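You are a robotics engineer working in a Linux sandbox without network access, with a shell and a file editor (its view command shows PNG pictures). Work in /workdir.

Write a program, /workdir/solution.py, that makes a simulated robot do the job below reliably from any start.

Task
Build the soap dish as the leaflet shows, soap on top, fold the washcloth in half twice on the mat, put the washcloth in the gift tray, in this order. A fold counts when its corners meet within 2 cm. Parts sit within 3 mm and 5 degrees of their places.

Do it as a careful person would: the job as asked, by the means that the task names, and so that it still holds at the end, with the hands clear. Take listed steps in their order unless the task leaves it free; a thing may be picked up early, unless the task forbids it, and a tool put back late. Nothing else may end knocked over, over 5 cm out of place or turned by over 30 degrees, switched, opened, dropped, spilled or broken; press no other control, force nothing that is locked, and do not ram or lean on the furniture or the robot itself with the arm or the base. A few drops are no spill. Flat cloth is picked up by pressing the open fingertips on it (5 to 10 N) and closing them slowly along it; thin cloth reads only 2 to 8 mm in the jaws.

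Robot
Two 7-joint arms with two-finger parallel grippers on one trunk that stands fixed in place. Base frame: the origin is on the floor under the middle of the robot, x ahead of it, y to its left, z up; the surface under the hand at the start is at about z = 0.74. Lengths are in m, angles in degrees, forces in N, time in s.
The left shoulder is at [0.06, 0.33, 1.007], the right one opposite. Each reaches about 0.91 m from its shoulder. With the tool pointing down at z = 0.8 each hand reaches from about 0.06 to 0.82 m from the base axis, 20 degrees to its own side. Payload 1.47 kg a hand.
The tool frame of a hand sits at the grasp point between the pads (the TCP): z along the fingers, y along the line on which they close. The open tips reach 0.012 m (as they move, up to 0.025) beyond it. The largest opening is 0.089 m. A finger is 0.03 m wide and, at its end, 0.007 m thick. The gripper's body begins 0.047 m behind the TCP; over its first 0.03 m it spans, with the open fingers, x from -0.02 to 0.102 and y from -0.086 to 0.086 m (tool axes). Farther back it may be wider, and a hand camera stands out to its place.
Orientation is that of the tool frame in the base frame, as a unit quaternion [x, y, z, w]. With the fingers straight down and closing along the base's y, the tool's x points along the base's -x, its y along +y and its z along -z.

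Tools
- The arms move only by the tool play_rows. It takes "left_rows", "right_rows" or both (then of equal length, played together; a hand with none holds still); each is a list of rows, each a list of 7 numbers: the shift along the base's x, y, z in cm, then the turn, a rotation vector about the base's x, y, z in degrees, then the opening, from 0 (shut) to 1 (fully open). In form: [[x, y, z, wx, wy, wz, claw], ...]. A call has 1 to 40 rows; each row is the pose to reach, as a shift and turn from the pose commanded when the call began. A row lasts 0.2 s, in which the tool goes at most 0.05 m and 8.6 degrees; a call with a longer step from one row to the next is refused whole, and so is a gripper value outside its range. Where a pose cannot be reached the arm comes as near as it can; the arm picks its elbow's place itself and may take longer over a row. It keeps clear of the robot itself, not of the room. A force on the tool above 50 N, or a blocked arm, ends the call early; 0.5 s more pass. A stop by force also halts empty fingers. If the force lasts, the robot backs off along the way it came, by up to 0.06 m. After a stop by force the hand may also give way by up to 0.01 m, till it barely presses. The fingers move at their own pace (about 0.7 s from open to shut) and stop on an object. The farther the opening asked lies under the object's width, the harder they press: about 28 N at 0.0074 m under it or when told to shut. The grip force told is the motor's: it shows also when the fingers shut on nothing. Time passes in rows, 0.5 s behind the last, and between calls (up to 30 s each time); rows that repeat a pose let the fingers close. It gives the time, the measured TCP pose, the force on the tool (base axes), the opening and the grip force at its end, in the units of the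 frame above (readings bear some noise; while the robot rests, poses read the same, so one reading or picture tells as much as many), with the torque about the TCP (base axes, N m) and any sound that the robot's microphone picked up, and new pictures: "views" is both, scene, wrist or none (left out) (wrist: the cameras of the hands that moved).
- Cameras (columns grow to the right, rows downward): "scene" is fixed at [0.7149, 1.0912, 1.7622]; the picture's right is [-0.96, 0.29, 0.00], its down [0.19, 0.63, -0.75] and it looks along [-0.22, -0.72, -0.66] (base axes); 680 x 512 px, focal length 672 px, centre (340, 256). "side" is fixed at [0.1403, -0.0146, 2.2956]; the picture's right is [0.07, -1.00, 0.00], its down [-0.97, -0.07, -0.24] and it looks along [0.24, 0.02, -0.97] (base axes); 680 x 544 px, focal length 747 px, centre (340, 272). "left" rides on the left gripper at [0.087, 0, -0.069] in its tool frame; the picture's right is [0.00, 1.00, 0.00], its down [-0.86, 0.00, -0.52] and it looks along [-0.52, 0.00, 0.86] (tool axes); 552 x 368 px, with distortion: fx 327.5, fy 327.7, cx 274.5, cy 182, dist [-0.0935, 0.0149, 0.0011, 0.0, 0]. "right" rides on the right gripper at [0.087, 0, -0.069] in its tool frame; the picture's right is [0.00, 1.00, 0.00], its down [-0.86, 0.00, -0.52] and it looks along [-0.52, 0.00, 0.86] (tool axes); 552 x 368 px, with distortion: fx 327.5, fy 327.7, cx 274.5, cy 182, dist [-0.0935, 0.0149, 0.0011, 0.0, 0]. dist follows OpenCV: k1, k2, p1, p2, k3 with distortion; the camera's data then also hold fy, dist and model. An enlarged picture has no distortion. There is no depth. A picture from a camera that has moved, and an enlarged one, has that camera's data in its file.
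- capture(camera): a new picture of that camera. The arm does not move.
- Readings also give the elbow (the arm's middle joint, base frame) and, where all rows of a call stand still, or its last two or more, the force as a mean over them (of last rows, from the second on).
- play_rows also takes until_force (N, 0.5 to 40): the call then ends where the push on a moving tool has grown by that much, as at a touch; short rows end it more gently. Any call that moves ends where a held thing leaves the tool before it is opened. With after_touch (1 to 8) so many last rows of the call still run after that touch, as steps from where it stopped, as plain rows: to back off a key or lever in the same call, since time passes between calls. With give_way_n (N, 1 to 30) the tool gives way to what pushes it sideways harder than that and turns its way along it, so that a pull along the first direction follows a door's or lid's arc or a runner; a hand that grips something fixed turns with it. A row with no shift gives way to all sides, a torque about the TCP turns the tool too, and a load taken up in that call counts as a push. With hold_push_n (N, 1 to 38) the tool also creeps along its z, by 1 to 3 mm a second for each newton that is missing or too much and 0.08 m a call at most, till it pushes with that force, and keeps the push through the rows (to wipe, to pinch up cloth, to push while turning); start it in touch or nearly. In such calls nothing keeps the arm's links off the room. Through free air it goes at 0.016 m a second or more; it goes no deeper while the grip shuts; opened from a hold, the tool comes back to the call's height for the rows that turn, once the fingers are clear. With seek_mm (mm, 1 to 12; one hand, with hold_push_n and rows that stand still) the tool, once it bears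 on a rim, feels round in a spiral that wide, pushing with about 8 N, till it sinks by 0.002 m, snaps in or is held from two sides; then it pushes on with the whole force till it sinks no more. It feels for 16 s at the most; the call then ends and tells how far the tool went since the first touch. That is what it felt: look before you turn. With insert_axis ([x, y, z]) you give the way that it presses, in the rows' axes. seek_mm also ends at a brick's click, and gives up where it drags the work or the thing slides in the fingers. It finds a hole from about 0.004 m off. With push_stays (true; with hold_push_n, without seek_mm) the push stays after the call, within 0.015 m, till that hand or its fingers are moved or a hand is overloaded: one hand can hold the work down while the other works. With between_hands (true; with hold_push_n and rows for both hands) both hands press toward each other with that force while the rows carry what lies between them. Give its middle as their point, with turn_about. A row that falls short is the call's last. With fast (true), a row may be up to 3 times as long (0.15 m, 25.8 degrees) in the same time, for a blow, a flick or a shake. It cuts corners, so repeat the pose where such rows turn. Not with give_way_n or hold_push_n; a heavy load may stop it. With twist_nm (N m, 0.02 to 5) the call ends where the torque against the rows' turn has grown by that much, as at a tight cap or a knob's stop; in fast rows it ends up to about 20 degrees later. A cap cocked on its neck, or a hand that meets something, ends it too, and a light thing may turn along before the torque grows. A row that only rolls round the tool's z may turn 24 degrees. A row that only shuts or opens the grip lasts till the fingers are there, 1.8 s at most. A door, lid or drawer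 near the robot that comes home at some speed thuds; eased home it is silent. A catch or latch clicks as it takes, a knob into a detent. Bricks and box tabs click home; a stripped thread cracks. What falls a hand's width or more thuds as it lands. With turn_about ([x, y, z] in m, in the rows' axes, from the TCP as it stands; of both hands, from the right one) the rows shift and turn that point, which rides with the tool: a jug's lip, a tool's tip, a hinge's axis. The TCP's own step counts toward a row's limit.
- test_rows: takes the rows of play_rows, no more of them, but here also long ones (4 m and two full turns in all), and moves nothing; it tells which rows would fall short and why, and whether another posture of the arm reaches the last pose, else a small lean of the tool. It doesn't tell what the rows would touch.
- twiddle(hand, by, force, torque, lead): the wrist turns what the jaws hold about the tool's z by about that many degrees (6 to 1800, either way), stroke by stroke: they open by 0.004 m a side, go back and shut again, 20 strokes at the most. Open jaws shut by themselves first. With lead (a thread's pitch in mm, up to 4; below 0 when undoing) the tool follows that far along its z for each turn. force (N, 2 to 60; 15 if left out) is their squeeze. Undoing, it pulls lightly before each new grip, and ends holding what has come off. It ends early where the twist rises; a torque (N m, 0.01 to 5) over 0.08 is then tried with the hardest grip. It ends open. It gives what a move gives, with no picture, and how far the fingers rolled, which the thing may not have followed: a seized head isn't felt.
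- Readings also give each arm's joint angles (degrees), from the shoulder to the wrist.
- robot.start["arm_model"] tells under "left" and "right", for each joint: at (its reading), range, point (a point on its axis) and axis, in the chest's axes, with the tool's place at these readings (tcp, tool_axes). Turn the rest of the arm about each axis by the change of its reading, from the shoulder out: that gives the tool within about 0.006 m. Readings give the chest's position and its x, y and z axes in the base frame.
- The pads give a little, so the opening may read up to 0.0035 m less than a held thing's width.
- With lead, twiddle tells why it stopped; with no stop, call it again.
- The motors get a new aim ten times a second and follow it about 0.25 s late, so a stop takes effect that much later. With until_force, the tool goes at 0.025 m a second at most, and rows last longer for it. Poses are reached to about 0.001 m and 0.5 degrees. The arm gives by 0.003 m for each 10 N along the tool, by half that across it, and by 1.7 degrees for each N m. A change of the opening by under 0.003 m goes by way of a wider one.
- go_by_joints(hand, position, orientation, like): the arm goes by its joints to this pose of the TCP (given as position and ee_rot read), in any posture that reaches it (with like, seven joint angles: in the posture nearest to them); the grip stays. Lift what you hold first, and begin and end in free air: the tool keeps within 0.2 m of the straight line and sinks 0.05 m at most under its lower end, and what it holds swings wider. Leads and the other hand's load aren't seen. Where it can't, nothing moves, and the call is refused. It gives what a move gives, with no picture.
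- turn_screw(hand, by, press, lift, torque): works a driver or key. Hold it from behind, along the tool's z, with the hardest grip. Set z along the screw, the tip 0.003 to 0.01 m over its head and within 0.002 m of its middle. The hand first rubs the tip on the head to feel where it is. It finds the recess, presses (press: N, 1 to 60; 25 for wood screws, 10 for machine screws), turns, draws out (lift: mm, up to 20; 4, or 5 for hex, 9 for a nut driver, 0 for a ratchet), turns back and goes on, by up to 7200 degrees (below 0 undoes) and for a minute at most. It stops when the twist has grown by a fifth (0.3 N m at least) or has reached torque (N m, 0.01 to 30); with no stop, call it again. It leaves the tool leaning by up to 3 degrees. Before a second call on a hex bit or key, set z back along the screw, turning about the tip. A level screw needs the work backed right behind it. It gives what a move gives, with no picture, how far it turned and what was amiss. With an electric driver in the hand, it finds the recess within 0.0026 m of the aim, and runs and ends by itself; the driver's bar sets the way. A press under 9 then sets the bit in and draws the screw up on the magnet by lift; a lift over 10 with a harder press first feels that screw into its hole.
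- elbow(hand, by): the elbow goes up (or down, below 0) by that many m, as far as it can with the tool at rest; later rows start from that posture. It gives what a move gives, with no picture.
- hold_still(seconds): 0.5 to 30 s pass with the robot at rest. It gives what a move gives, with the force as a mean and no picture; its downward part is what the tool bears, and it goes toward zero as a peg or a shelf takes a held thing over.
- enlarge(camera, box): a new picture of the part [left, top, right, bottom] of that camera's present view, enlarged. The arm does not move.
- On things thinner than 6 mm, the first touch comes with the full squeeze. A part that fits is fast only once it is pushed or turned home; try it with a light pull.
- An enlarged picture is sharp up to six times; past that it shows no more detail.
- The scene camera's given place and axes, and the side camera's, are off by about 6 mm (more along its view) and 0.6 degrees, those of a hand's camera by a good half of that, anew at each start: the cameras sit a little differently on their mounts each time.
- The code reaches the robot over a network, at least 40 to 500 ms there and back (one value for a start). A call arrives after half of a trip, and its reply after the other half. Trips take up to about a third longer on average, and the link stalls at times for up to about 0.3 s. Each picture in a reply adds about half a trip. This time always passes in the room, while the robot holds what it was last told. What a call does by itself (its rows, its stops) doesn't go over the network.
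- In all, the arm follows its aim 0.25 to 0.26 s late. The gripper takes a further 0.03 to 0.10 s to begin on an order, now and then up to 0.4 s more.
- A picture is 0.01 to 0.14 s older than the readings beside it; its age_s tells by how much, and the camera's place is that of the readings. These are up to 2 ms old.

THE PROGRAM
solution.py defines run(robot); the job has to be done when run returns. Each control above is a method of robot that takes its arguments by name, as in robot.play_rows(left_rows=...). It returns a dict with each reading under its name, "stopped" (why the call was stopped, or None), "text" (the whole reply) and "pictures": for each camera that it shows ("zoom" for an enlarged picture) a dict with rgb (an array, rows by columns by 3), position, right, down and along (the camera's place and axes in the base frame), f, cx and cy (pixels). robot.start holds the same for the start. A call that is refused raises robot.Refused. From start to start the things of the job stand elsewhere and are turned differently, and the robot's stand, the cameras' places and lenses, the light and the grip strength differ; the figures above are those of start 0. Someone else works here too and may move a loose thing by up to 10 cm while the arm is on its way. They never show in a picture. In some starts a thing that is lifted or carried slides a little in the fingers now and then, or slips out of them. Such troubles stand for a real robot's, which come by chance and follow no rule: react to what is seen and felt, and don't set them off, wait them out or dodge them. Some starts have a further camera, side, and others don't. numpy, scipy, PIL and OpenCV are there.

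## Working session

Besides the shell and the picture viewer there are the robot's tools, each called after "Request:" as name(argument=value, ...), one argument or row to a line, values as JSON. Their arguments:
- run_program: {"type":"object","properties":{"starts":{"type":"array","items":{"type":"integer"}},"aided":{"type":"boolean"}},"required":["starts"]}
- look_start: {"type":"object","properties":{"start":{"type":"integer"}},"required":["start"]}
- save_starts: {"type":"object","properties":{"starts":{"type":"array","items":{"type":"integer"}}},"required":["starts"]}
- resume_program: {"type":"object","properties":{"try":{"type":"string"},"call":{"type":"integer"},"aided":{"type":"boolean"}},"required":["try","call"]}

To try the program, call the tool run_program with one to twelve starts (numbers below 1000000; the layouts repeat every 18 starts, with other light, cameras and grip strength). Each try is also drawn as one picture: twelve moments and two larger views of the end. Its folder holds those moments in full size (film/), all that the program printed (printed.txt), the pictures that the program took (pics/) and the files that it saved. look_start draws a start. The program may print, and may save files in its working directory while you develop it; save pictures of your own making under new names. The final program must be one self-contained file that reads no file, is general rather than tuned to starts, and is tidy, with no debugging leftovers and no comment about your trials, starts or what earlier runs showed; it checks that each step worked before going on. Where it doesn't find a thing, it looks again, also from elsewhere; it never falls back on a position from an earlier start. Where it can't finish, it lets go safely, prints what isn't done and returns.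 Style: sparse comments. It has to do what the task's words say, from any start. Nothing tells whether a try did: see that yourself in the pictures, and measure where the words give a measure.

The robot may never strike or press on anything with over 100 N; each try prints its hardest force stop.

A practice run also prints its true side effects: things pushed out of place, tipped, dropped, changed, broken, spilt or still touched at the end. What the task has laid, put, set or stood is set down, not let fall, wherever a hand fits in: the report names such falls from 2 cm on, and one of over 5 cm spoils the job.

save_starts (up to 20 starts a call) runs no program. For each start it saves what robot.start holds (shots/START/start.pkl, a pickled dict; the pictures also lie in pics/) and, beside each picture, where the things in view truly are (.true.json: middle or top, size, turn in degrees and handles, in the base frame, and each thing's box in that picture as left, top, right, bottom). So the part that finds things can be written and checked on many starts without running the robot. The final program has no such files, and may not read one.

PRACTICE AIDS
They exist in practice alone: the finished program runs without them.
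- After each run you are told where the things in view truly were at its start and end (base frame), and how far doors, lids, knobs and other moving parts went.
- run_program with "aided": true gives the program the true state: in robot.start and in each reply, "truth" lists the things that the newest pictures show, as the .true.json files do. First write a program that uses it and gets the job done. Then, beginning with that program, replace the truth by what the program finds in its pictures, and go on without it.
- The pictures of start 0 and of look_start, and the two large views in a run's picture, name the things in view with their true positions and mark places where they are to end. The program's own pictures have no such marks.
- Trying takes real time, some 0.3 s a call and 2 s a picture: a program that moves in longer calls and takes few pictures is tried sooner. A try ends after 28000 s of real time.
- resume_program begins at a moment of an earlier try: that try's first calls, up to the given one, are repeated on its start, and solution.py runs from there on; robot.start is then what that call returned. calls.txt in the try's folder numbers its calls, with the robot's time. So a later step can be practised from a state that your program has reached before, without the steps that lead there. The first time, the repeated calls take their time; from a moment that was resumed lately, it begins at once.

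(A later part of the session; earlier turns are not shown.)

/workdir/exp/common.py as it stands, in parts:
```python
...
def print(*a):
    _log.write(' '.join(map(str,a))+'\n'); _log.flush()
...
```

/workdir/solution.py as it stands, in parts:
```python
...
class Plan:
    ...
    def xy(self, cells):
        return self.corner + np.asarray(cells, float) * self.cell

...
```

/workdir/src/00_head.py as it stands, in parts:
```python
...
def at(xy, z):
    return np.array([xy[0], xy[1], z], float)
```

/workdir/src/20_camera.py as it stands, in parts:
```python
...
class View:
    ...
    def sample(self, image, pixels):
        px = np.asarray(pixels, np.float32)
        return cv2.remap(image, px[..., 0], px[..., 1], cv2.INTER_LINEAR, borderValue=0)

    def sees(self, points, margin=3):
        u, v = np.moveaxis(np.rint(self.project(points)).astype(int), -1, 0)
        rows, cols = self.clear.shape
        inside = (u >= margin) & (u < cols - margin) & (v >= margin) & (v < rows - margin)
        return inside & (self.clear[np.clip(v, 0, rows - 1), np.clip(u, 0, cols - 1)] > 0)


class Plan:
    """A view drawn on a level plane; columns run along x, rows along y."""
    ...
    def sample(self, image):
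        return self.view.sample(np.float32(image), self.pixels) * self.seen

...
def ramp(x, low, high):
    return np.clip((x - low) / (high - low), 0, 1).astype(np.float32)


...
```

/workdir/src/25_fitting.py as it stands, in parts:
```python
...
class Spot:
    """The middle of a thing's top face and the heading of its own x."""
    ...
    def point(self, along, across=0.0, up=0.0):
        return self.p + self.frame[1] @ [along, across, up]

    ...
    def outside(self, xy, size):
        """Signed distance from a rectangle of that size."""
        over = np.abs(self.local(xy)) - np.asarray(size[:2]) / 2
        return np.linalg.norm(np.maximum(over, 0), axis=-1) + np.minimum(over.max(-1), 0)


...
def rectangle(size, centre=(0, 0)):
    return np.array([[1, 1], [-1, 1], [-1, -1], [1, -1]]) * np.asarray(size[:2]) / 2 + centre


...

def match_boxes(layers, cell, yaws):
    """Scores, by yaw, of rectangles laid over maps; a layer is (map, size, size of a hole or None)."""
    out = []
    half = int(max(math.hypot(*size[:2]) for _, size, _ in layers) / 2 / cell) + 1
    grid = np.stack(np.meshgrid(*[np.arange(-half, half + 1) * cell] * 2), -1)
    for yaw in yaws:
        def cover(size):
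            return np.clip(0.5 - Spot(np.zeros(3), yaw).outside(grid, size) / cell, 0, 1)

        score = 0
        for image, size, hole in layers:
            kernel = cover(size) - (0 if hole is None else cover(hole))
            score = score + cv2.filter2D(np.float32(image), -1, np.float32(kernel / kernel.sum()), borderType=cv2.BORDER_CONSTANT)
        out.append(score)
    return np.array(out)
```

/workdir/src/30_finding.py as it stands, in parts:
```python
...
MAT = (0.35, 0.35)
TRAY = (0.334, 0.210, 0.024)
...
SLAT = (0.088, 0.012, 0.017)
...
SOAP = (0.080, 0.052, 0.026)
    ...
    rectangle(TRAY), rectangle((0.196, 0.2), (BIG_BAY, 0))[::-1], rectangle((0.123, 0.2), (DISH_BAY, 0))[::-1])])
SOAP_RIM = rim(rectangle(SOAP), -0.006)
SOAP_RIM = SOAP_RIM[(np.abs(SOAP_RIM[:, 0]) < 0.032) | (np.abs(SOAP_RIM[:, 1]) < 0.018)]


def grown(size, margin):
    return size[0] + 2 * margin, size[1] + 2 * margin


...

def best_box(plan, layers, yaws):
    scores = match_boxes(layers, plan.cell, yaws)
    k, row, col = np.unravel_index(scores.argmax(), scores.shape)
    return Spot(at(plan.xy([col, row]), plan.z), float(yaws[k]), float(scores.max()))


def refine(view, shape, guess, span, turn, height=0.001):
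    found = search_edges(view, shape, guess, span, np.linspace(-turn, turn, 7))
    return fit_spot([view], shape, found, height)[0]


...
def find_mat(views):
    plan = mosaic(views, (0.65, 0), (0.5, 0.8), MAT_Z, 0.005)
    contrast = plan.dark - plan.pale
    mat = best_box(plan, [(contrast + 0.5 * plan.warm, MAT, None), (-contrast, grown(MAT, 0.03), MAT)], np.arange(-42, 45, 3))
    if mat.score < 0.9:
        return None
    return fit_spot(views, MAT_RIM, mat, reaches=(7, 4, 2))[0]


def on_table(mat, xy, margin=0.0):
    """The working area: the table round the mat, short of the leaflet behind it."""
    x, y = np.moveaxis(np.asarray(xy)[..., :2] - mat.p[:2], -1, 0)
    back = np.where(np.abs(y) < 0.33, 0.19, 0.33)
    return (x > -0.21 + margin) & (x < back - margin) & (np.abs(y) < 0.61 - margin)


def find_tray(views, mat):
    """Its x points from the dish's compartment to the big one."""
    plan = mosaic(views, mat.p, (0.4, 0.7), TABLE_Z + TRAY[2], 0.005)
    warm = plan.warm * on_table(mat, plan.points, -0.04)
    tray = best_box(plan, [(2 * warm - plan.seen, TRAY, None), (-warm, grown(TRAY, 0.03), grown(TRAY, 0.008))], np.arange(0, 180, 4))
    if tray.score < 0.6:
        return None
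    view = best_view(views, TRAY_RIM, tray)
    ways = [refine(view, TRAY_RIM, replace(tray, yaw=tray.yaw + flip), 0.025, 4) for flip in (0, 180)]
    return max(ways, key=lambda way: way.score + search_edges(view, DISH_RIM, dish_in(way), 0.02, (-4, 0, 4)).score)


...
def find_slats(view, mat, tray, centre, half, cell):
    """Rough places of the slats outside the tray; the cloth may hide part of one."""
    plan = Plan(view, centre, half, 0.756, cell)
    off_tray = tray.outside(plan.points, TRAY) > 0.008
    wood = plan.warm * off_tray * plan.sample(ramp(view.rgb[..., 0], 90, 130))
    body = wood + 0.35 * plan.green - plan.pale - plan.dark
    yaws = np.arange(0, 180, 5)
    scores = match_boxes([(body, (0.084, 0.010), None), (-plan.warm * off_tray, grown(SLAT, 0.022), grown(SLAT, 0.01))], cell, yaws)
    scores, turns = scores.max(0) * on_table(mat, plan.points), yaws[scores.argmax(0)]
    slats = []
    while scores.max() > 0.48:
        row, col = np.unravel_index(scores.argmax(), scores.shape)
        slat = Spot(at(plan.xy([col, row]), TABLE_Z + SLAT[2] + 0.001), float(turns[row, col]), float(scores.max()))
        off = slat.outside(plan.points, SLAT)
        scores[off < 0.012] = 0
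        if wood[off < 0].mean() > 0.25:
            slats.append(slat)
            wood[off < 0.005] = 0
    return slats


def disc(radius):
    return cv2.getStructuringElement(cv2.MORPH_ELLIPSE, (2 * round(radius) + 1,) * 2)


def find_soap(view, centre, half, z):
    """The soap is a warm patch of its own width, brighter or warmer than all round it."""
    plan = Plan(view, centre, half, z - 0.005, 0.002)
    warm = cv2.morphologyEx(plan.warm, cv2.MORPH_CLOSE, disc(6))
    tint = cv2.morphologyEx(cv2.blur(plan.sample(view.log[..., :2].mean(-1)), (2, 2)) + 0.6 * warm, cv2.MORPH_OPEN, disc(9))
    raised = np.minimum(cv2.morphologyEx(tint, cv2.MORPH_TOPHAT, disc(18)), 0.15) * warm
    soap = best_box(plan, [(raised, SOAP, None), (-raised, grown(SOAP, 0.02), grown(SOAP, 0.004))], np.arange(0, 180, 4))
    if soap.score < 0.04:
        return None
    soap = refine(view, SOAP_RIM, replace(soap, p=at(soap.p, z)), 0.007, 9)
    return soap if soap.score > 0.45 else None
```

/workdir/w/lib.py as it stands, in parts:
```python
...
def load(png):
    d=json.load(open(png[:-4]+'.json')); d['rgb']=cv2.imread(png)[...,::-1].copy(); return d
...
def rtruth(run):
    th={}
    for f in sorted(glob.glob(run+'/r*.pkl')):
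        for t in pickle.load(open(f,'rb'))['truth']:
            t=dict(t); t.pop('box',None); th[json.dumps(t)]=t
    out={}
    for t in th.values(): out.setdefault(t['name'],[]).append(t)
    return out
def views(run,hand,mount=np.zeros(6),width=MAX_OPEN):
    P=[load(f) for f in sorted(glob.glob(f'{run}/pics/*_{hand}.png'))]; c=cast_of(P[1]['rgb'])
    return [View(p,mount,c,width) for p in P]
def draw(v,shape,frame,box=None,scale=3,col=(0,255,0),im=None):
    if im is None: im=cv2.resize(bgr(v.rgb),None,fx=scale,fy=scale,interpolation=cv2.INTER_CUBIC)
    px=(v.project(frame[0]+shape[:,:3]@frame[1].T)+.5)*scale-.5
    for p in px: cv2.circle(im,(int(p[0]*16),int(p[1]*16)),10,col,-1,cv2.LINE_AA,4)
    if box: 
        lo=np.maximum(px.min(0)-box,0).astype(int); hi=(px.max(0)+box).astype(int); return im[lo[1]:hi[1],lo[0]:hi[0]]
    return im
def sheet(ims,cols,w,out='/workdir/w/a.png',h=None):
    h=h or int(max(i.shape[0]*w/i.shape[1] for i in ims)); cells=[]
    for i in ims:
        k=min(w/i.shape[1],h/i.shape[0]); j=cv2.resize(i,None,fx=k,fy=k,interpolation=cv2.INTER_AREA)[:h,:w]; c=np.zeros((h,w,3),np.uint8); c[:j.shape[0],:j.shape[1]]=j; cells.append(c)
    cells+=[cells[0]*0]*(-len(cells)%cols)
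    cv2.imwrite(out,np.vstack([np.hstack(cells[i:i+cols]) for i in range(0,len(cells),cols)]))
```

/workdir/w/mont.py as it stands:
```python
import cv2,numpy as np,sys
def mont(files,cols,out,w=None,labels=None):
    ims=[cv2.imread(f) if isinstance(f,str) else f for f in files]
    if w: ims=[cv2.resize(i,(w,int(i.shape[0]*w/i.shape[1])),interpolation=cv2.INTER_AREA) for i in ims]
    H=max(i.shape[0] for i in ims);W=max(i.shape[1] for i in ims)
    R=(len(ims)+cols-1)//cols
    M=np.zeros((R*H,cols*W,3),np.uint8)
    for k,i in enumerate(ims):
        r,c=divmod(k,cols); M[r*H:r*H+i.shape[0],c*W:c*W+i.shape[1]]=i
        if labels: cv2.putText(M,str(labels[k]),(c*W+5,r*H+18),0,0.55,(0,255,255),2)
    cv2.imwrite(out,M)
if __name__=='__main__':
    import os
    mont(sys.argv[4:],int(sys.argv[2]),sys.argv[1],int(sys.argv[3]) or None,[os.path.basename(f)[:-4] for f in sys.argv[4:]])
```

```bash
cd /workdir && python3 - <<'E'
p='src/30_finding.py'; s=open(p).read()
i=s.index('def find_soap')
s=s[:i]+'''def find_soap(view, centre, half, z):
    """The soap is a warm patch that is brighter or warmer than what lies on each of its sides."""
    plan = Plan(view, centre, half, z - 0.005, 0.002)
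    warm = cv2.morphologyEx(plan.warm, cv2.MORPH_CLOSE, disc(6))
    tint = plan.sample(view.log[..., :2].mean(-1)) + 0.6 * warm
    yaws = np.arange(0, 180, 4)
    sides = [((0.012, 0.04), (s * 0.05, 0)) for s in (-1, 1)] + [((0.064, 0.012), (0, s * 0.036)) for s in (-1, 1)]
    halves = [((0.038, 0.048), (s * 0.019, 0)) for s in (-1, 1)] + [((0.076, 0.024), (0, s * 0.012)) for s in (-1, 1)]
    steps = np.array([box_means(tint, plan.cell, yaws, *half) - box_means(tint, plan.cell, yaws, *side)
                      for half, side in zip(halves, sides)])
    steps = np.minimum(steps, 0.4)
    soap = best_spot(plan, (steps.min(0) + 0.2 * steps.mean(0)) * (ndimage.uniform_filter(warm, 20) > 0.85), yaws)
    if soap.score < 0.08:
        return None
    soap = refine(view, SOAP_RIM, replace(soap, p=at(soap.p, z)), 0.007, 6)
    return soap if soap.score > 0.45 else None
'''
i=s.index('def best_box'); j=s.index('def refine')
s=s[:i]+'''def best_spot(plan, scores, yaws):
    k, row, col = np.unravel_index(scores.argmax(), scores.shape)
    return Spot(at(plan.xy([col, row]), plan.z), float(yaws[k]), float(scores.max()))


'''+s[j:]
s=s.replace('''    contrast = plan.dark - plan.pale
    mat = best_box(plan, [(contrast + 0.5 * plan.warm, MAT, None), (-contrast, grown(MAT, 0.03), MAT)], np.arange(-42, 45, 3))
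''','''    contrast, yaws = plan.dark - plan.pale, np.arange(-42, 45, 3)
    mat = best_spot(plan, box_means(contrast + 0.5 * plan.warm, plan.cell, yaws, MAT)
                    - box_means(contrast, plan.cell, yaws, grown(MAT, 0.03), hole=MAT), yaws)
''')
s=s.replace('''    warm = plan.warm * on_table(mat, plan.points, -0.04)
    tray = best_box(plan, [(2 * warm - plan.seen, TRAY, None), (-warm, grown(TRAY, 0.03), grown(TRAY, 0.008))], np.arange(0, 180, 4))
''','''    warm, yaws = plan.warm * on_table(mat, plan.points, -0.04), np.arange(0, 180, 4)
    tray = best_spot(plan, box_means(2 * warm - plan.seen, plan.cell, yaws, TRAY)
                     - box_means(warm, plan.cell, yaws, grown(TRAY, 0.03), hole=grown(TRAY, 0.008)), yaws)
''')
s=s.replace('''    scores = match_boxes([(body, (0.084, 0.010), None), (-plan.warm * off_tray, grown(SLAT, 0.022), grown(SLAT, 0.01))], cell, yaws)
''','''    scores = box_means(body, cell, yaws, (0.084, 0.010)) - box_means(
        plan.warm * off_tray, cell, yaws, grown(SLAT, 0.022), hole=grown(SLAT, 0.01))
''')
open(p,'w').write(s)
p='src/25_fitting.py'; s=open(p).read()
i=s.index('def match_boxes')
s=s[:i]+'''def box_means(image, cell, yaws, size, centre=(0, 0), hole=None):
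    """For each yaw, the map's mean under a rectangle laid round each cell."""
    half = int((math.hypot(*size[:2]) / 2 + math.hypot(*centre)) / cell) + 1
    grid = np.stack(np.meshgrid(*[np.arange(-half, half + 1) * cell] * 2), -1)
    means = []
    for yaw in yaws:
        box = Spot(Spot(np.zeros(3), yaw).point(*centre), yaw)
        kernel = ramp(box.outside(grid, size), cell / 2, -cell / 2)
        if hole is not None:
            kernel -= ramp(box.outside(grid, hole), cell / 2, -cell / 2)
        means.append(cv2.filter2D(np.float32(image), -1, kernel / kernel.sum(), borderType=cv2.BORDER_REPLICATE))
    return np.array(means)
'''
open(p,'w').write(s)
E
python3 w/t8.py | grep -v '^   '
```

```text
1 mat [-1.  0.  0.] -0.1 0.49 tray [-3. -0.] 0.1 0.46 soap [-0. -1.] 0.5 0.87 [0.5 0.7 0.8]
11 mat [2. 6. 0.] 0.2 0.68 tray [3. 3.] 0.3 0.68 soap [3. 2.] 0.3 0.97 [0.5 0.7 0.9]
12 mat [1. 1. 0.] 0.2 0.45 tray [-2.  4.] -0.3 0.81 soap [-1.  4.] 0.9 0.57 [0.5 0.7 0.9]
14 mat [-4. -2. -0.] -0.0 0.51 tray [-2. -1.] 0.7 0.46 no soap [0.5 0.8 0.9]
16 mat [ 0. -1.  0.] 0.1 0.45 tray [2. 3.] 0.3 0.87 soap [1. 3.] 0.1 0.72 [0.5 1.  0.9]
2 mat [ 1. -2. -0.] 0.1 0.44 tray [ 2. -0.] -0.2 0.72 no soap [0.4 0.7 0.9]
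3 mat [-1.  0. -0.] 0.1 0.74 tray [-2.  1.] 0.4 0.70 soap [-2.  0.] 0.5 0.95 [0.5 0.7 0.9]
4 mat [ 1. -4. -0.] 0.3 0.26 tray [4. 0.] -0.1 0.61 soap [ 3. -1.] 0.4 0.79 [0.5 0.8 0.8]
5 mat [ 2. -5.  0.] -0.2 0.48 tray [-1.  1.] 0.1 0.86 soap [ 0. -0.] 0.3 0.80 [0.5 0.7 1. ]
6 mat [ 2. -5. -0.] 0.1 0.61 tray [-0.  1.] -0.3 0.80 soap [0. 0.] 0.3 0.64 [0.4 0.7 0.8]
7 mat [-1. -7. -0.] 0.2 0.49 tray [ 1. -5.] 0.4 0.78 soap [ 1. -6.] 0.6 0.90 [0.4 0.6 0.7]
9 mat [ 2. -5.  0.] -0.8 0.31 tray [ 1. -1.] 0.4 0.62 no soap [0.5 0.7 0.9]
```

```bash
cd /workdir && cat > w/t9.py <<'E'
exec(open('/workdir/w/lib.py').read())
ims=[]
for s in (2,9,12,6):
    run=f'runs/026_start{s}'; T=rtruth(run); t=T['orange soap'][0]; g=Spot(np.array(t['centre'])+[0,0,.013],t['yaw'])
    for v in views(run,'right')[1:2]+views(run,'right')[3:]:
        if v.sees(g.p[None],30)[0]: ims+=[draw(v,SOAP_RIM[::8],g.frame,50,4)]
sheet(ims,4,400)
E
python3 w/t9.py
```

```text
(no output)
```

View /workdir/w/a.png

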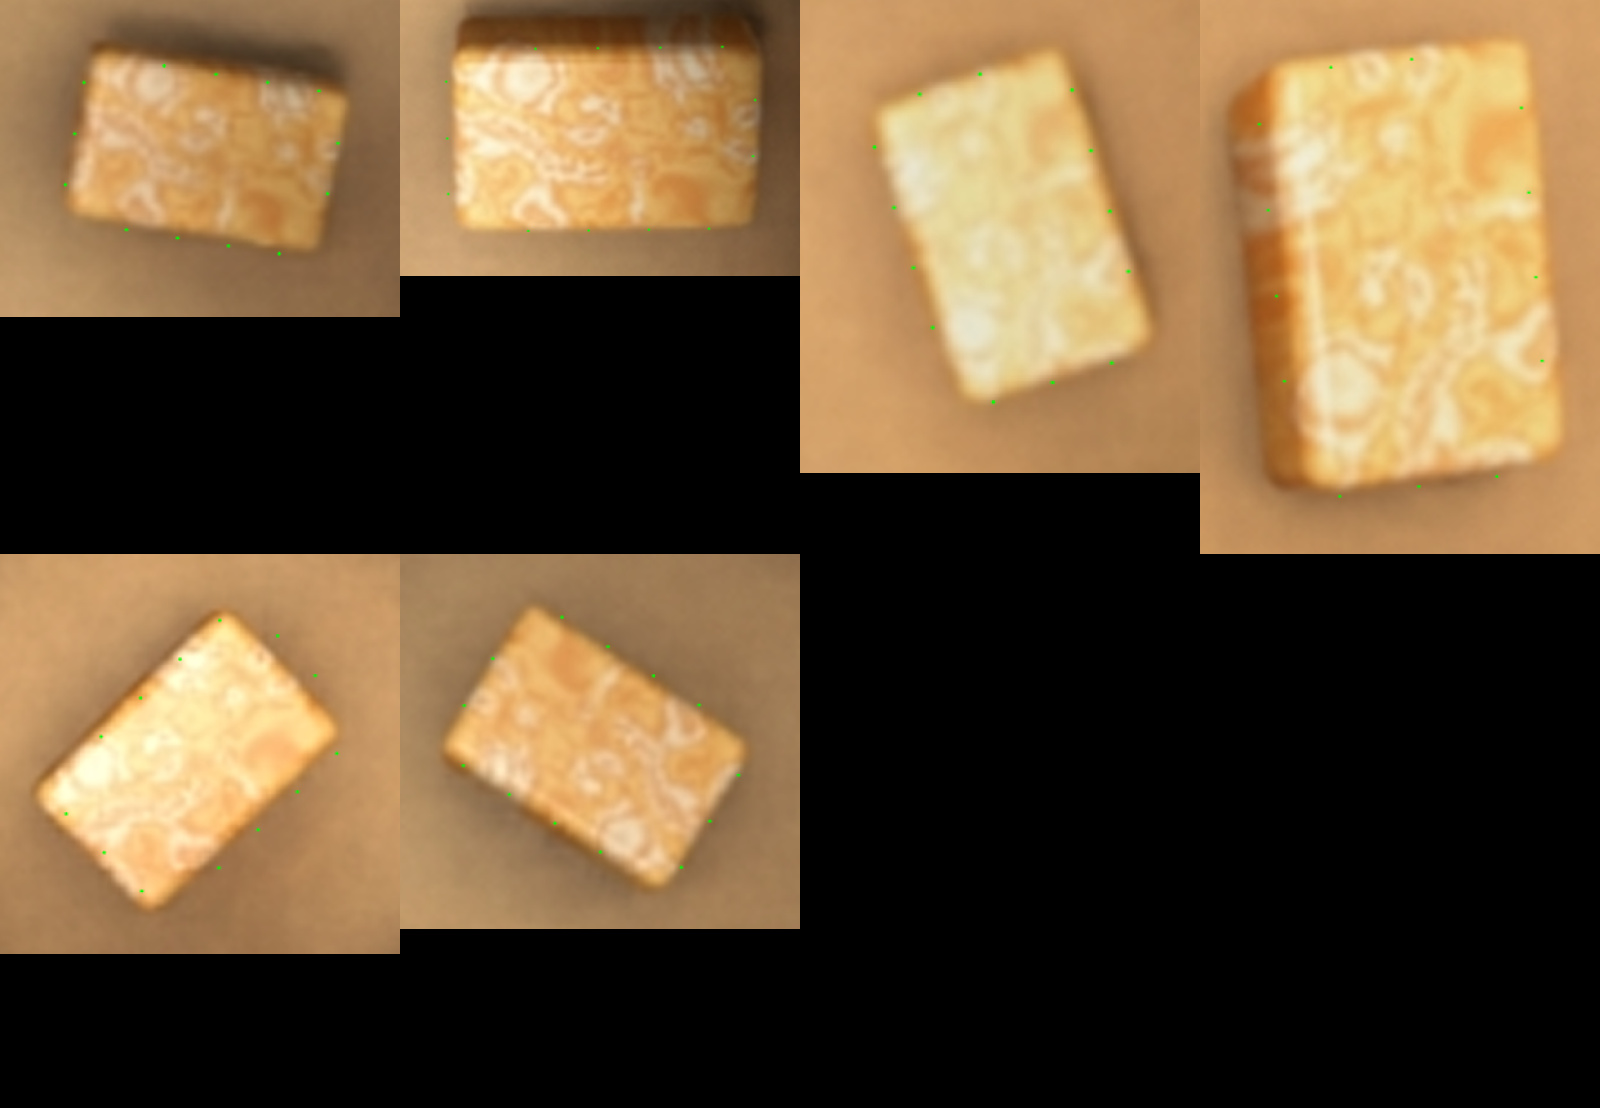

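```bash
cd /workdir && python3 - <<'E'
p='src/30_finding.py'; s=open(p).read()
s=s.replace('''    tint = plan.sample(view.log[..., :2].mean(-1)) + 0.6 * warm
''','''    shade = plan.sample(view.log[..., 0] - view.log[..., 2])
    marbling = np.minimum(np.abs(shade - cv2.blur(shade, (5, 5))), 0.04)
    tint = plan.sample(view.log[..., 0]) + 0.6 * warm + 6 * marbling
''').replace('is a warm patch that is brighter or warmer than what lies on each of its sides','is a warm patch, brighter, warmer or more marbled than what lies on each of its sides')
s=s.replace('''SOAP_RIM = rim(rectangle(SOAP), -0.006)
SOAP_RIM = SOAP_RIM[(np.abs(SOAP_RIM[:, 0]) < 0.032) | (np.abs(SOAP_RIM[:, 1]) < 0.018)]
''','''SOAP_RIM = rim(rectangle((0.079, 0.051)), -0.0015)
''').replace("centre, half, z - 0.005, 0.002","centre, half, z, 0.002")
open(p,'w').write(s)
E
python3 w/t8.py | grep -v '^   '; cat runs/026_start1/printed.txt | head -30; python3 - <<'E'
import pickle
r=pickle.load(open('/workdir/runs/026_start1/r1.pkl','rb')); print([k for k in r]); print(r['text'][:1500])
E
grep -h "" runs/003_start0/printed.txt | head -40
```

```text
1 mat [-1.  0.  0.] -0.1 0.49 tray [-3. -0.] 0.1 0.46 soap [-1. -1.] 0.3 0.83 [0.6 0.8 1. ]
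11 mat [2. 6. 0.] 0.2 0.68 tray [3. 3.] 0.3 0.68 soap [3. 3.] 0.3 0.92 [0.5 0.7 0.9]
12 mat [1. 1. 0.] 0.2 0.45 tray [-2.  4.] -0.3 0.81 soap [-1.  5.] 1.1 0.63 [0.4 0.8 1. ]
14 mat [-4. -2. -0.] -0.0 0.51 tray [-2. -1.] 0.7 0.46 soap [1. 5.] 0.0 0.86 [0.4 0.8 0.9]
16 mat [ 0. -1.  0.] 0.1 0.45 tray [2. 3.] 0.3 0.87 soap [2. 4.] -0.5 0.73 [0.5 0.7 0.8]
2 mat [ 1. -2. -0.] 0.1 0.44 tray [ 2. -0.] -0.2 0.72 soap [ 3. -0.] -0.0 0.88 [0.4 0.7 0.8]
3 mat [-1.  0. -0.] 0.1 0.74 tray [-2.  1.] 0.4 0.70 soap [-2.  2.] 0.5 0.88 [0.5 0.8 0.8]
4 mat [ 1. -4. -0.] 0.3 0.26 tray [4. 0.] -0.1 0.61 soap [ 4. -0.] 0.6 0.80 [0.4 0.7 0.8]
5 mat [ 2. -5.  0.] -0.2 0.48 tray [-1.  1.] 0.1 0.86 soap [-1.  1.] 0.0 0.82 [0.5 0.8 0.8]
6 mat [ 2. -5. -0.] 0.1 0.61 tray [-0.  1.] -0.3 0.80 soap [-1.  1.] -1.4 0.73 [0.6 0.9 1. ]
7 mat [-1. -7. -0.] 0.2 0.49 tray [ 1. -5.] 0.4 0.78 soap [ 2. -5.] 0.7 0.86 [0.5 0.8 1. ]
9 mat [ 2. -5.  0.] -0.8 0.31 tray [ 1. -1.] 0.4 0.62 no soap [0.4 0.7 0.9]
['stopped', 'text', 'time_s', 'left_position', 'left_ee_rot', 'left_force', 'left_ft_torque', 'left_grip_width', 'left_gripper_force', 'left_joint angles', 'left_elbow', 'right_position', 'right_ee_rot', 'right_force', 'right_ft_torque', 'right_grip_width', 'right_gripper_force', 'right_joint angles', 'right_elbow', "left joints allow a turn about the tool's z of", "right joints allow a turn about the tool's z of", 'chest position', 'chest axes', 'truth']
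time_s: 5.1
left_position: [0.5325, 0.0657, 1.16]
left_ee_rot: [0.949, -0.245, 0.194, 0.051]
left_force: [-0.9, 0.3, 0.3]
left_ft_torque: [-0.05, 0.0, 0.0]
left_grip_width: 0.0888
left_gripper_force: 0.1
left_joint angles: [20.1, -5.0, 8.6, 99.0, 1.0, 62.8, -0.4]
left_elbow: [0.0826, 0.3137, 1.3036]
right_position: [0.493, -0.5362, 1.1612]
right_ee_rot: [0.955, -0.218, 0.196, 0.046]
right_force: [-0.6, -0.1, -0.1]
right_ft_torque: [0.02, 0.0, 0.03]
right_grip_width: 0.089
right_gripper_force: 0.0
right_joint angles: [-4.6, -17.7, -17.0, 110.4, -7.5, 63.5, 5.8]
right_elbow: [0.0188, -0.3437, 1.3004]
left joints allow a turn about the tool's z of: [170.0, -170.0]
right joints allow a turn about the tool's z of: [180.0, -220.0]
chest position: [-0.0, 0.0, 1.0069]
chest axes: [[1.0, -0.0001, 0.0], [0.0001, 1.0, 0.0], [0.0, 0.0, 1.0]]
[    3s t=3.8]  left p=[0.3503 0.4509 1.0001] yaw=120.0 lean=[ 0.2 -0.4] w=0.0888 F=[-0.5, 0.1, -0.4] q=[0.7, -34.2, -19.3, 140.5, -10.8, 72.4, -72.2] stop=None
[    9s t=10.2] view right p=[ 0.4718 -0.388   0.862 ] yaw=164.9 lean=[-0.2 -0.1] w=0.0889 F=[0.0, -0.4, -0.7] q=[33.7, -1.5, -41.7, 137.0, -1.6, 44.3, 8.2] stop=None
[   16s t=14.1] view right p=[ 0.4571 -0.3626  0.8581] yaw=-104.8 lean=[-0.2  0.3] w=0.0889 F=[0.1, -0.2, 0.0] q=[46.4, -6.0, -51.1, 140.7, -6.5, 43.5, -75.0] stop=None
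[   20s t=17.0] above right p=[ 0.537  -0.0722  0.794 ] yaw=-129.9 lean=[-0.1 -0. ] w=0.0397 F=[0.5, 0.4, -0.7] q=[59.0, 31.9, -33.4, 110.1, 24.1, 45.2, -37.9] stop=None
[   22s t=17.9] down right p=[ 0.5348 -0.0755  0.7756] yaw=-130.3 lean=[0. 0.] w=0.0397 F=[0.1, -0.2, -0.4] q=[58.0, 33.4, -32.1, 111.2, 25.6, 42.6, -38.7] stop=None
[   24s t=19.3] shut right p=[ 0.5348 -0.0754  0.7755] yaw=-130.3 lean=[0. 0.] w=0.0124 F=[0.3, -0.5, 0.0] q=[58.0, 33.4, -32.1, 111.2, 25.5, 42.6, -38.7] stop=None
[   32s t=23.7] over right p=[ 0.4369 -0.4443  0.8004] yaw=165.3 lean=[-0.  -0.3] w=0.0124 F=[-0.1, -0.1, -0.1] q=[49.4, 8.5, -64.9, 144.2, 13.9, 32.9, -12.3] stop=None
[   34s t=24.5] over right p=[ 0.4342 -0.4451  0.7953] yaw=164.8 lean=[0.2 0.3] w=0.0124 F=[0.5, 0.0, -0.6] q=[47.9, 9.3, -63.6, 144.7, 16.2, 32.1, -14.0] stop=None
[   36s t=25.9] in right p=[ 0.4353 -0.4455  0.7932] yaw=164.9 lean=[0.1 0.2] w=0.0124 F=[1.3, -0.5, 0.6] q=[47.0, 10.1, -62.5, 144.5, 17.6, 31.9, -15.1] stop=stopped in row 4 (right hand): the force on the tool changed by as much as was asked; the commanded pose now lies on the row's line, as far along as the tool got
[   45s t=31.9] above right p=[ 0.6124 -0.0057  0.7935] yaw=-113.9 lean=[-0.1 -0.5] w=0.0403 F=[0.6, 0.6, -0.1] q=[52.1, 49.2, -30.6, 80.3, 26.5, 58.1, -50.0] stop=None
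[   47s t=32.9] down right p=[ 0.6113 -0.0083  0.7759] yaw=-113.8 lean=[0.1 0.1] w=0.0403 F=[-0.3, 0.5, -0.5] q=[51.7, 49.9, -29.6, 81.9, 27.4, 55.3, -50.9] stop=None
[   49s t=34.2] shut right p=[ 0.6114 -0.0083  0.7758] yaw=-113.8 lean=[0.1 0.1] w=0.0119 F=[0.4, -1.0, -0.6] q=[51.7, 49.9, -29.6, 82.0, 27.4, 55.2, -50.9] stop=None
[   59s t=39.0] over right p=[ 0.4431 -0.4208  0.8015] yaw=164.8 lean=[-0.  -0.3] w=0.0119 F=[0.2, 0.2, 0.6] q=[57.7, 9.8, -69.4, 144.1, 16.2, 33.4, -9.9] stop=None
[   61s t=39.7] over right p=[ 0.4411 -0.4191  0.796 ] yaw=164.8 lean=[0.3 0.2] w=0.0119 F=[0.4, -0.2, -0.2] q=[55.9, 10.5, -67.4, 144.7, 18.5, 32.5, -11.7] stop=None
[   64s t=41.0] in right p=[ 0.4415 -0.4188  0.7931] yaw=164.8 lean=[0.3 0.2] w=0.0119 F=[-0.7, 0.0, 0.1] q=[54.8, 11.3, -66.0, 144.6, 19.9, 32.2, -12.7] stop=stopped in row 3 (right hand): the force on the tool changed by as much as was asked; the commanded pose now lies on the row's line, as far along as the tool got
[   71s t=47.4] above right p=[0.4699 0.078  0.7971] yaw=170.9 lean=[ 0.2 -0.1] w=0.04 F=[-0.1, 0.0, -0.1] q=[72.5, 37.4, -32.3, 100.5, 25.0, 49.4, 38.1] stop=None
[   73s t=48.6] down right p=[0.4697 0.0795 0.7738] yaw=170.9 lean=[-0.4 -0.1] w=0.04 F=[0.2, 0.1, 0.1] q=[71.1, 39.9, -30.5, 100.2, 26.5, 47.5, 37.2] stop=None
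[   75s t=49.9] shut right p=[0.4692 0.0792 0.7739] yaw=170.9 lean=[-0.4 -0.1] w=0.0121 F=[-0.1, -0.4, 0.3] q=[71.2, 39.8, -30.5, 100.3, 26.5, 47.4, 37.2] stop=None
[   85s t=54.6] over right p=[ 0.4489 -0.3946  0.7972] yaw=164.9 lean=[0. 0.] w=0.0121 F=[-0.4, -0.2, 0.2] q=[59.6, 11.4, -67.4, 143.8, 19.4, 33.4, -8.6] stop=None
[   88s t=55.4] over right p=[ 0.449  -0.395   0.7962] yaw=164.9 lean=[-0.1  0. ] w=0.0121 F=[-0.1, -0.6, 0.2] q=[59.1, 11.6, -66.9, 143.7, 19.8, 33.3, -9.0] stop=None
[   91s t=57.0] in right p=[ 0.449  -0.3949  0.791 ] yaw=164.8 lean=[-0.1  0.1] w=0.0121 F=[-0.5, 0.0, 0.2] q=[57.2, 12.9, -64.7, 143.7, 22.0, 32.7, -10.5] stop=stopped in row 5 (right hand): the force on the tool changed by as much as was asked; the commanded pose now lies on the row's line, as far along as the tool got
[  101s t=63.9] above right p=[0.4304 0.2519 0.7927] yaw=-151.0 lean=[ 0.1 -0.2] w=0.0402 F=[0.8, -0.1, 0.2] q=[72.1, 59.8, -27.2, 59.4, 25.3, 66.2, 17.7] stop=None
[  103s t=64.8] down right p=[0.432  0.251  0.7741] yaw=-150.6 lean=[0.2 0.2] w=0.0402 F=[0.2, 1.4, 0.4] q=[71.8, 60.9, -26.4, 60.5, 25.7, 63.6, 16.8] stop=None
[  105s t=66.2] shut right p=[0.4317 0.2513 0.7743] yaw=-150.5 lean=[0.2 0.3] w=0.0119 F=[1.0, -0.3, 0.3] q=[71.9, 60.8, -26.4, 60.5, 25.7, 63.5, 16.8] stop=None
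[  116s t=71.7] over right p=[ 0.4529 -0.3694  0.802 ] yaw=164.8 lean=[-0.1  0.2] w=0.0119 F=[-0.1, -0.1, -0.2] q=[64.5, 10.2, -68.9, 143.6, 17.6, 34.1, -3.5] stop=None
[  119s t=72.5] over right p=[ 0.457  -0.3686  0.7961] yaw=164.8 lean=[0.1 0.2] w=0.0119 F=[0.1, 0.1, 0.1] q=[61.5, 12.5, -65.3, 142.9, 21.3, 33.4, -6.1] stop=None
[  121s t=73.7] in right p=[ 0.4568 -0.3695  0.7937] yaw=164.7 lean=[0.2 0.1] w=0.0119 F=[-0.7, -0.3, 0.9] q=[60.6, 13.0, -64.4, 143.0, 22.2, 33.0, -6.8] stop=stopped in row 3 (right hand): the force on the tool changed by as much as was asked; the commanded pose now lies on the row's line, as far along as the tool got
[  132s t=80.0] above left p=[0.4024 0.3645 0.7925] yaw=-164.9 lean=[-0.3  0.2] w=0.0395 F=[0.1, 0.0, -0.2] q=[-2.6, -3.2, -3.2, 154.3, -0.7, 29.0, 10.0] stop=None
[  134s t=80.9] down left p=[0.4035 0.362  0.7733] yaw=-164.9 lean=[0.2 0. ] w=0.0395 F=[0.9, 0.1, -0.2] q=[-2.3, 0.7, -3.0, 154.9, 0.1, 24.2, 9.6] stop=None
[  136s t=82.4] shut left p=[0.4038 0.3623 0.7733] yaw=-164.9 lean=[0.3 0. ] w=0.012 F=[-0.2, 1.0, -0.6] q=[-2.4, 0.7, -3.0, 154.9, 0.1, 24.2, 9.6] stop=None
[  146s t=87.7] over left p=[ 0.4697 -0.0019  0.7887] yaw=89.9 lean=[ 0.1 -0.2] w=0.012 F=[0.2, 0.0, -0.7] q=[23.6, 26.2, 16.1, 115.0, -10.8, 40.0, -43.6] stop=None
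[  148s t=88.4] over left p=[0.4714 0.0011 0.7834] yaw=90.0 lean=[-0.2  0.4] w=0.012 F=[1.0, 0.0, 0.0] q=[23.7, 27.1, 15.8, 114.5, -11.2, 40.4, -43.6] stop=None
[  152s t=90.2] in left p=[0.4705 0.0016 0.7755] yaw=90.0 lean=[0.2 0.3] w=0.012 F=[-0.4, 0.5, -0.1] q=[23.9, 27.7, 15.4, 115.2, -11.9, 38.6, -43.0] stop=stopped in row 6 (left hand): the force on the tool changed by as much as was asked; the commanded pose now lies on the row's line, as far along as the tool got
[  166s t=100.0] above right p=[ 0.469  -0.001   0.7952] yaw=-90.1 lean=[0. 0.] w=0.0399 F=[0.4, -0.9, 0.3] q=[75.1, 30.5, -38.8, 114.2, 27.1, 44.4, -69.7] stop=None
[  168s t=101.2] down right p=[0.4707 0.0017 0.7751] yaw=-90.0 lean=[0. 0.] w=0.0399 F=[1.1, 0.2, 0.2] q=[73.3, 33.2, -36.6, 113.6, 29.0, 42.4, -70.8] stop=None
[  171s t=102.6] shut right p=[0.4707 0.0014 0.7749] yaw=-90.1 lean=[0. 0.] w=0.0122 F=[0.9, -0.9, 0.5] q=[73.3, 33.2, -36.6, 113.7, 29.0, 42.4, -70.8] stop=None
[  182s t=107.8] over right p=[ 0.4622 -0.3458  0.7991] yaw=164.9 lean=[-0.1 -0.1] w=0.0122 F=[-1.0, -0.1, -1.6] q=[107.5, -15.2, -111.4, 141.6, -24.9, 35.5, 31.2] stop=None
[  185s t=108.5] over right p=[ 0.4625 -0.3442  0.796 ] yaw=164.9 lean=[-0.1 -0.1] w=0.0122 F=[-0.8, 0.0, -0.8] q=[108.7, -15.8, -112.5, 141.6, -26.0, 35.1, 32.2] stop=None
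[  188s t=109.8] in right p=[ 0.4625 -0.3425  0.7928] yaw=164.9 lean=[-0.  -0.1] w=0.0122 F=[0.0, 0.2, 0.4] q=[109.9, -16.4, -113.7, 141.6, -27.2, 34.7, 33.2] stop=stopped in row 3 (right hand): the force on the tool changed by as much as was asked; the commanded pose now lies on the row's line, as far along as the tool got
[  195s t=115.0] above left p=[0.4993 0.4954 0.7931] yaw=160.1 lean=[-0.1  0.2] w=0.04 F=[0.3, -0.1, 0.3] q=[-9.6, 16.3, -10.9, 128.5, 4.8, 35.5, -43.8] stop=None
```

```bash
cd /workdir && ls runs/003_start0/pics | grep png | tr '\n' ' '; cd runs/003_start0/pics; python3 /workdir/w/mont.py /workdir/w/a.png 3 640 $(ls *_right.png | tail -n +3 | head -6)
```

```text
000_left.png 000_right.png 000_scene.png 000_side.png 002_right.png 004_zoom.png 005_right.png 006_zoom.png 014_right.png 047_right.png 105_right.png 109_right.png 109_scene.png 
```

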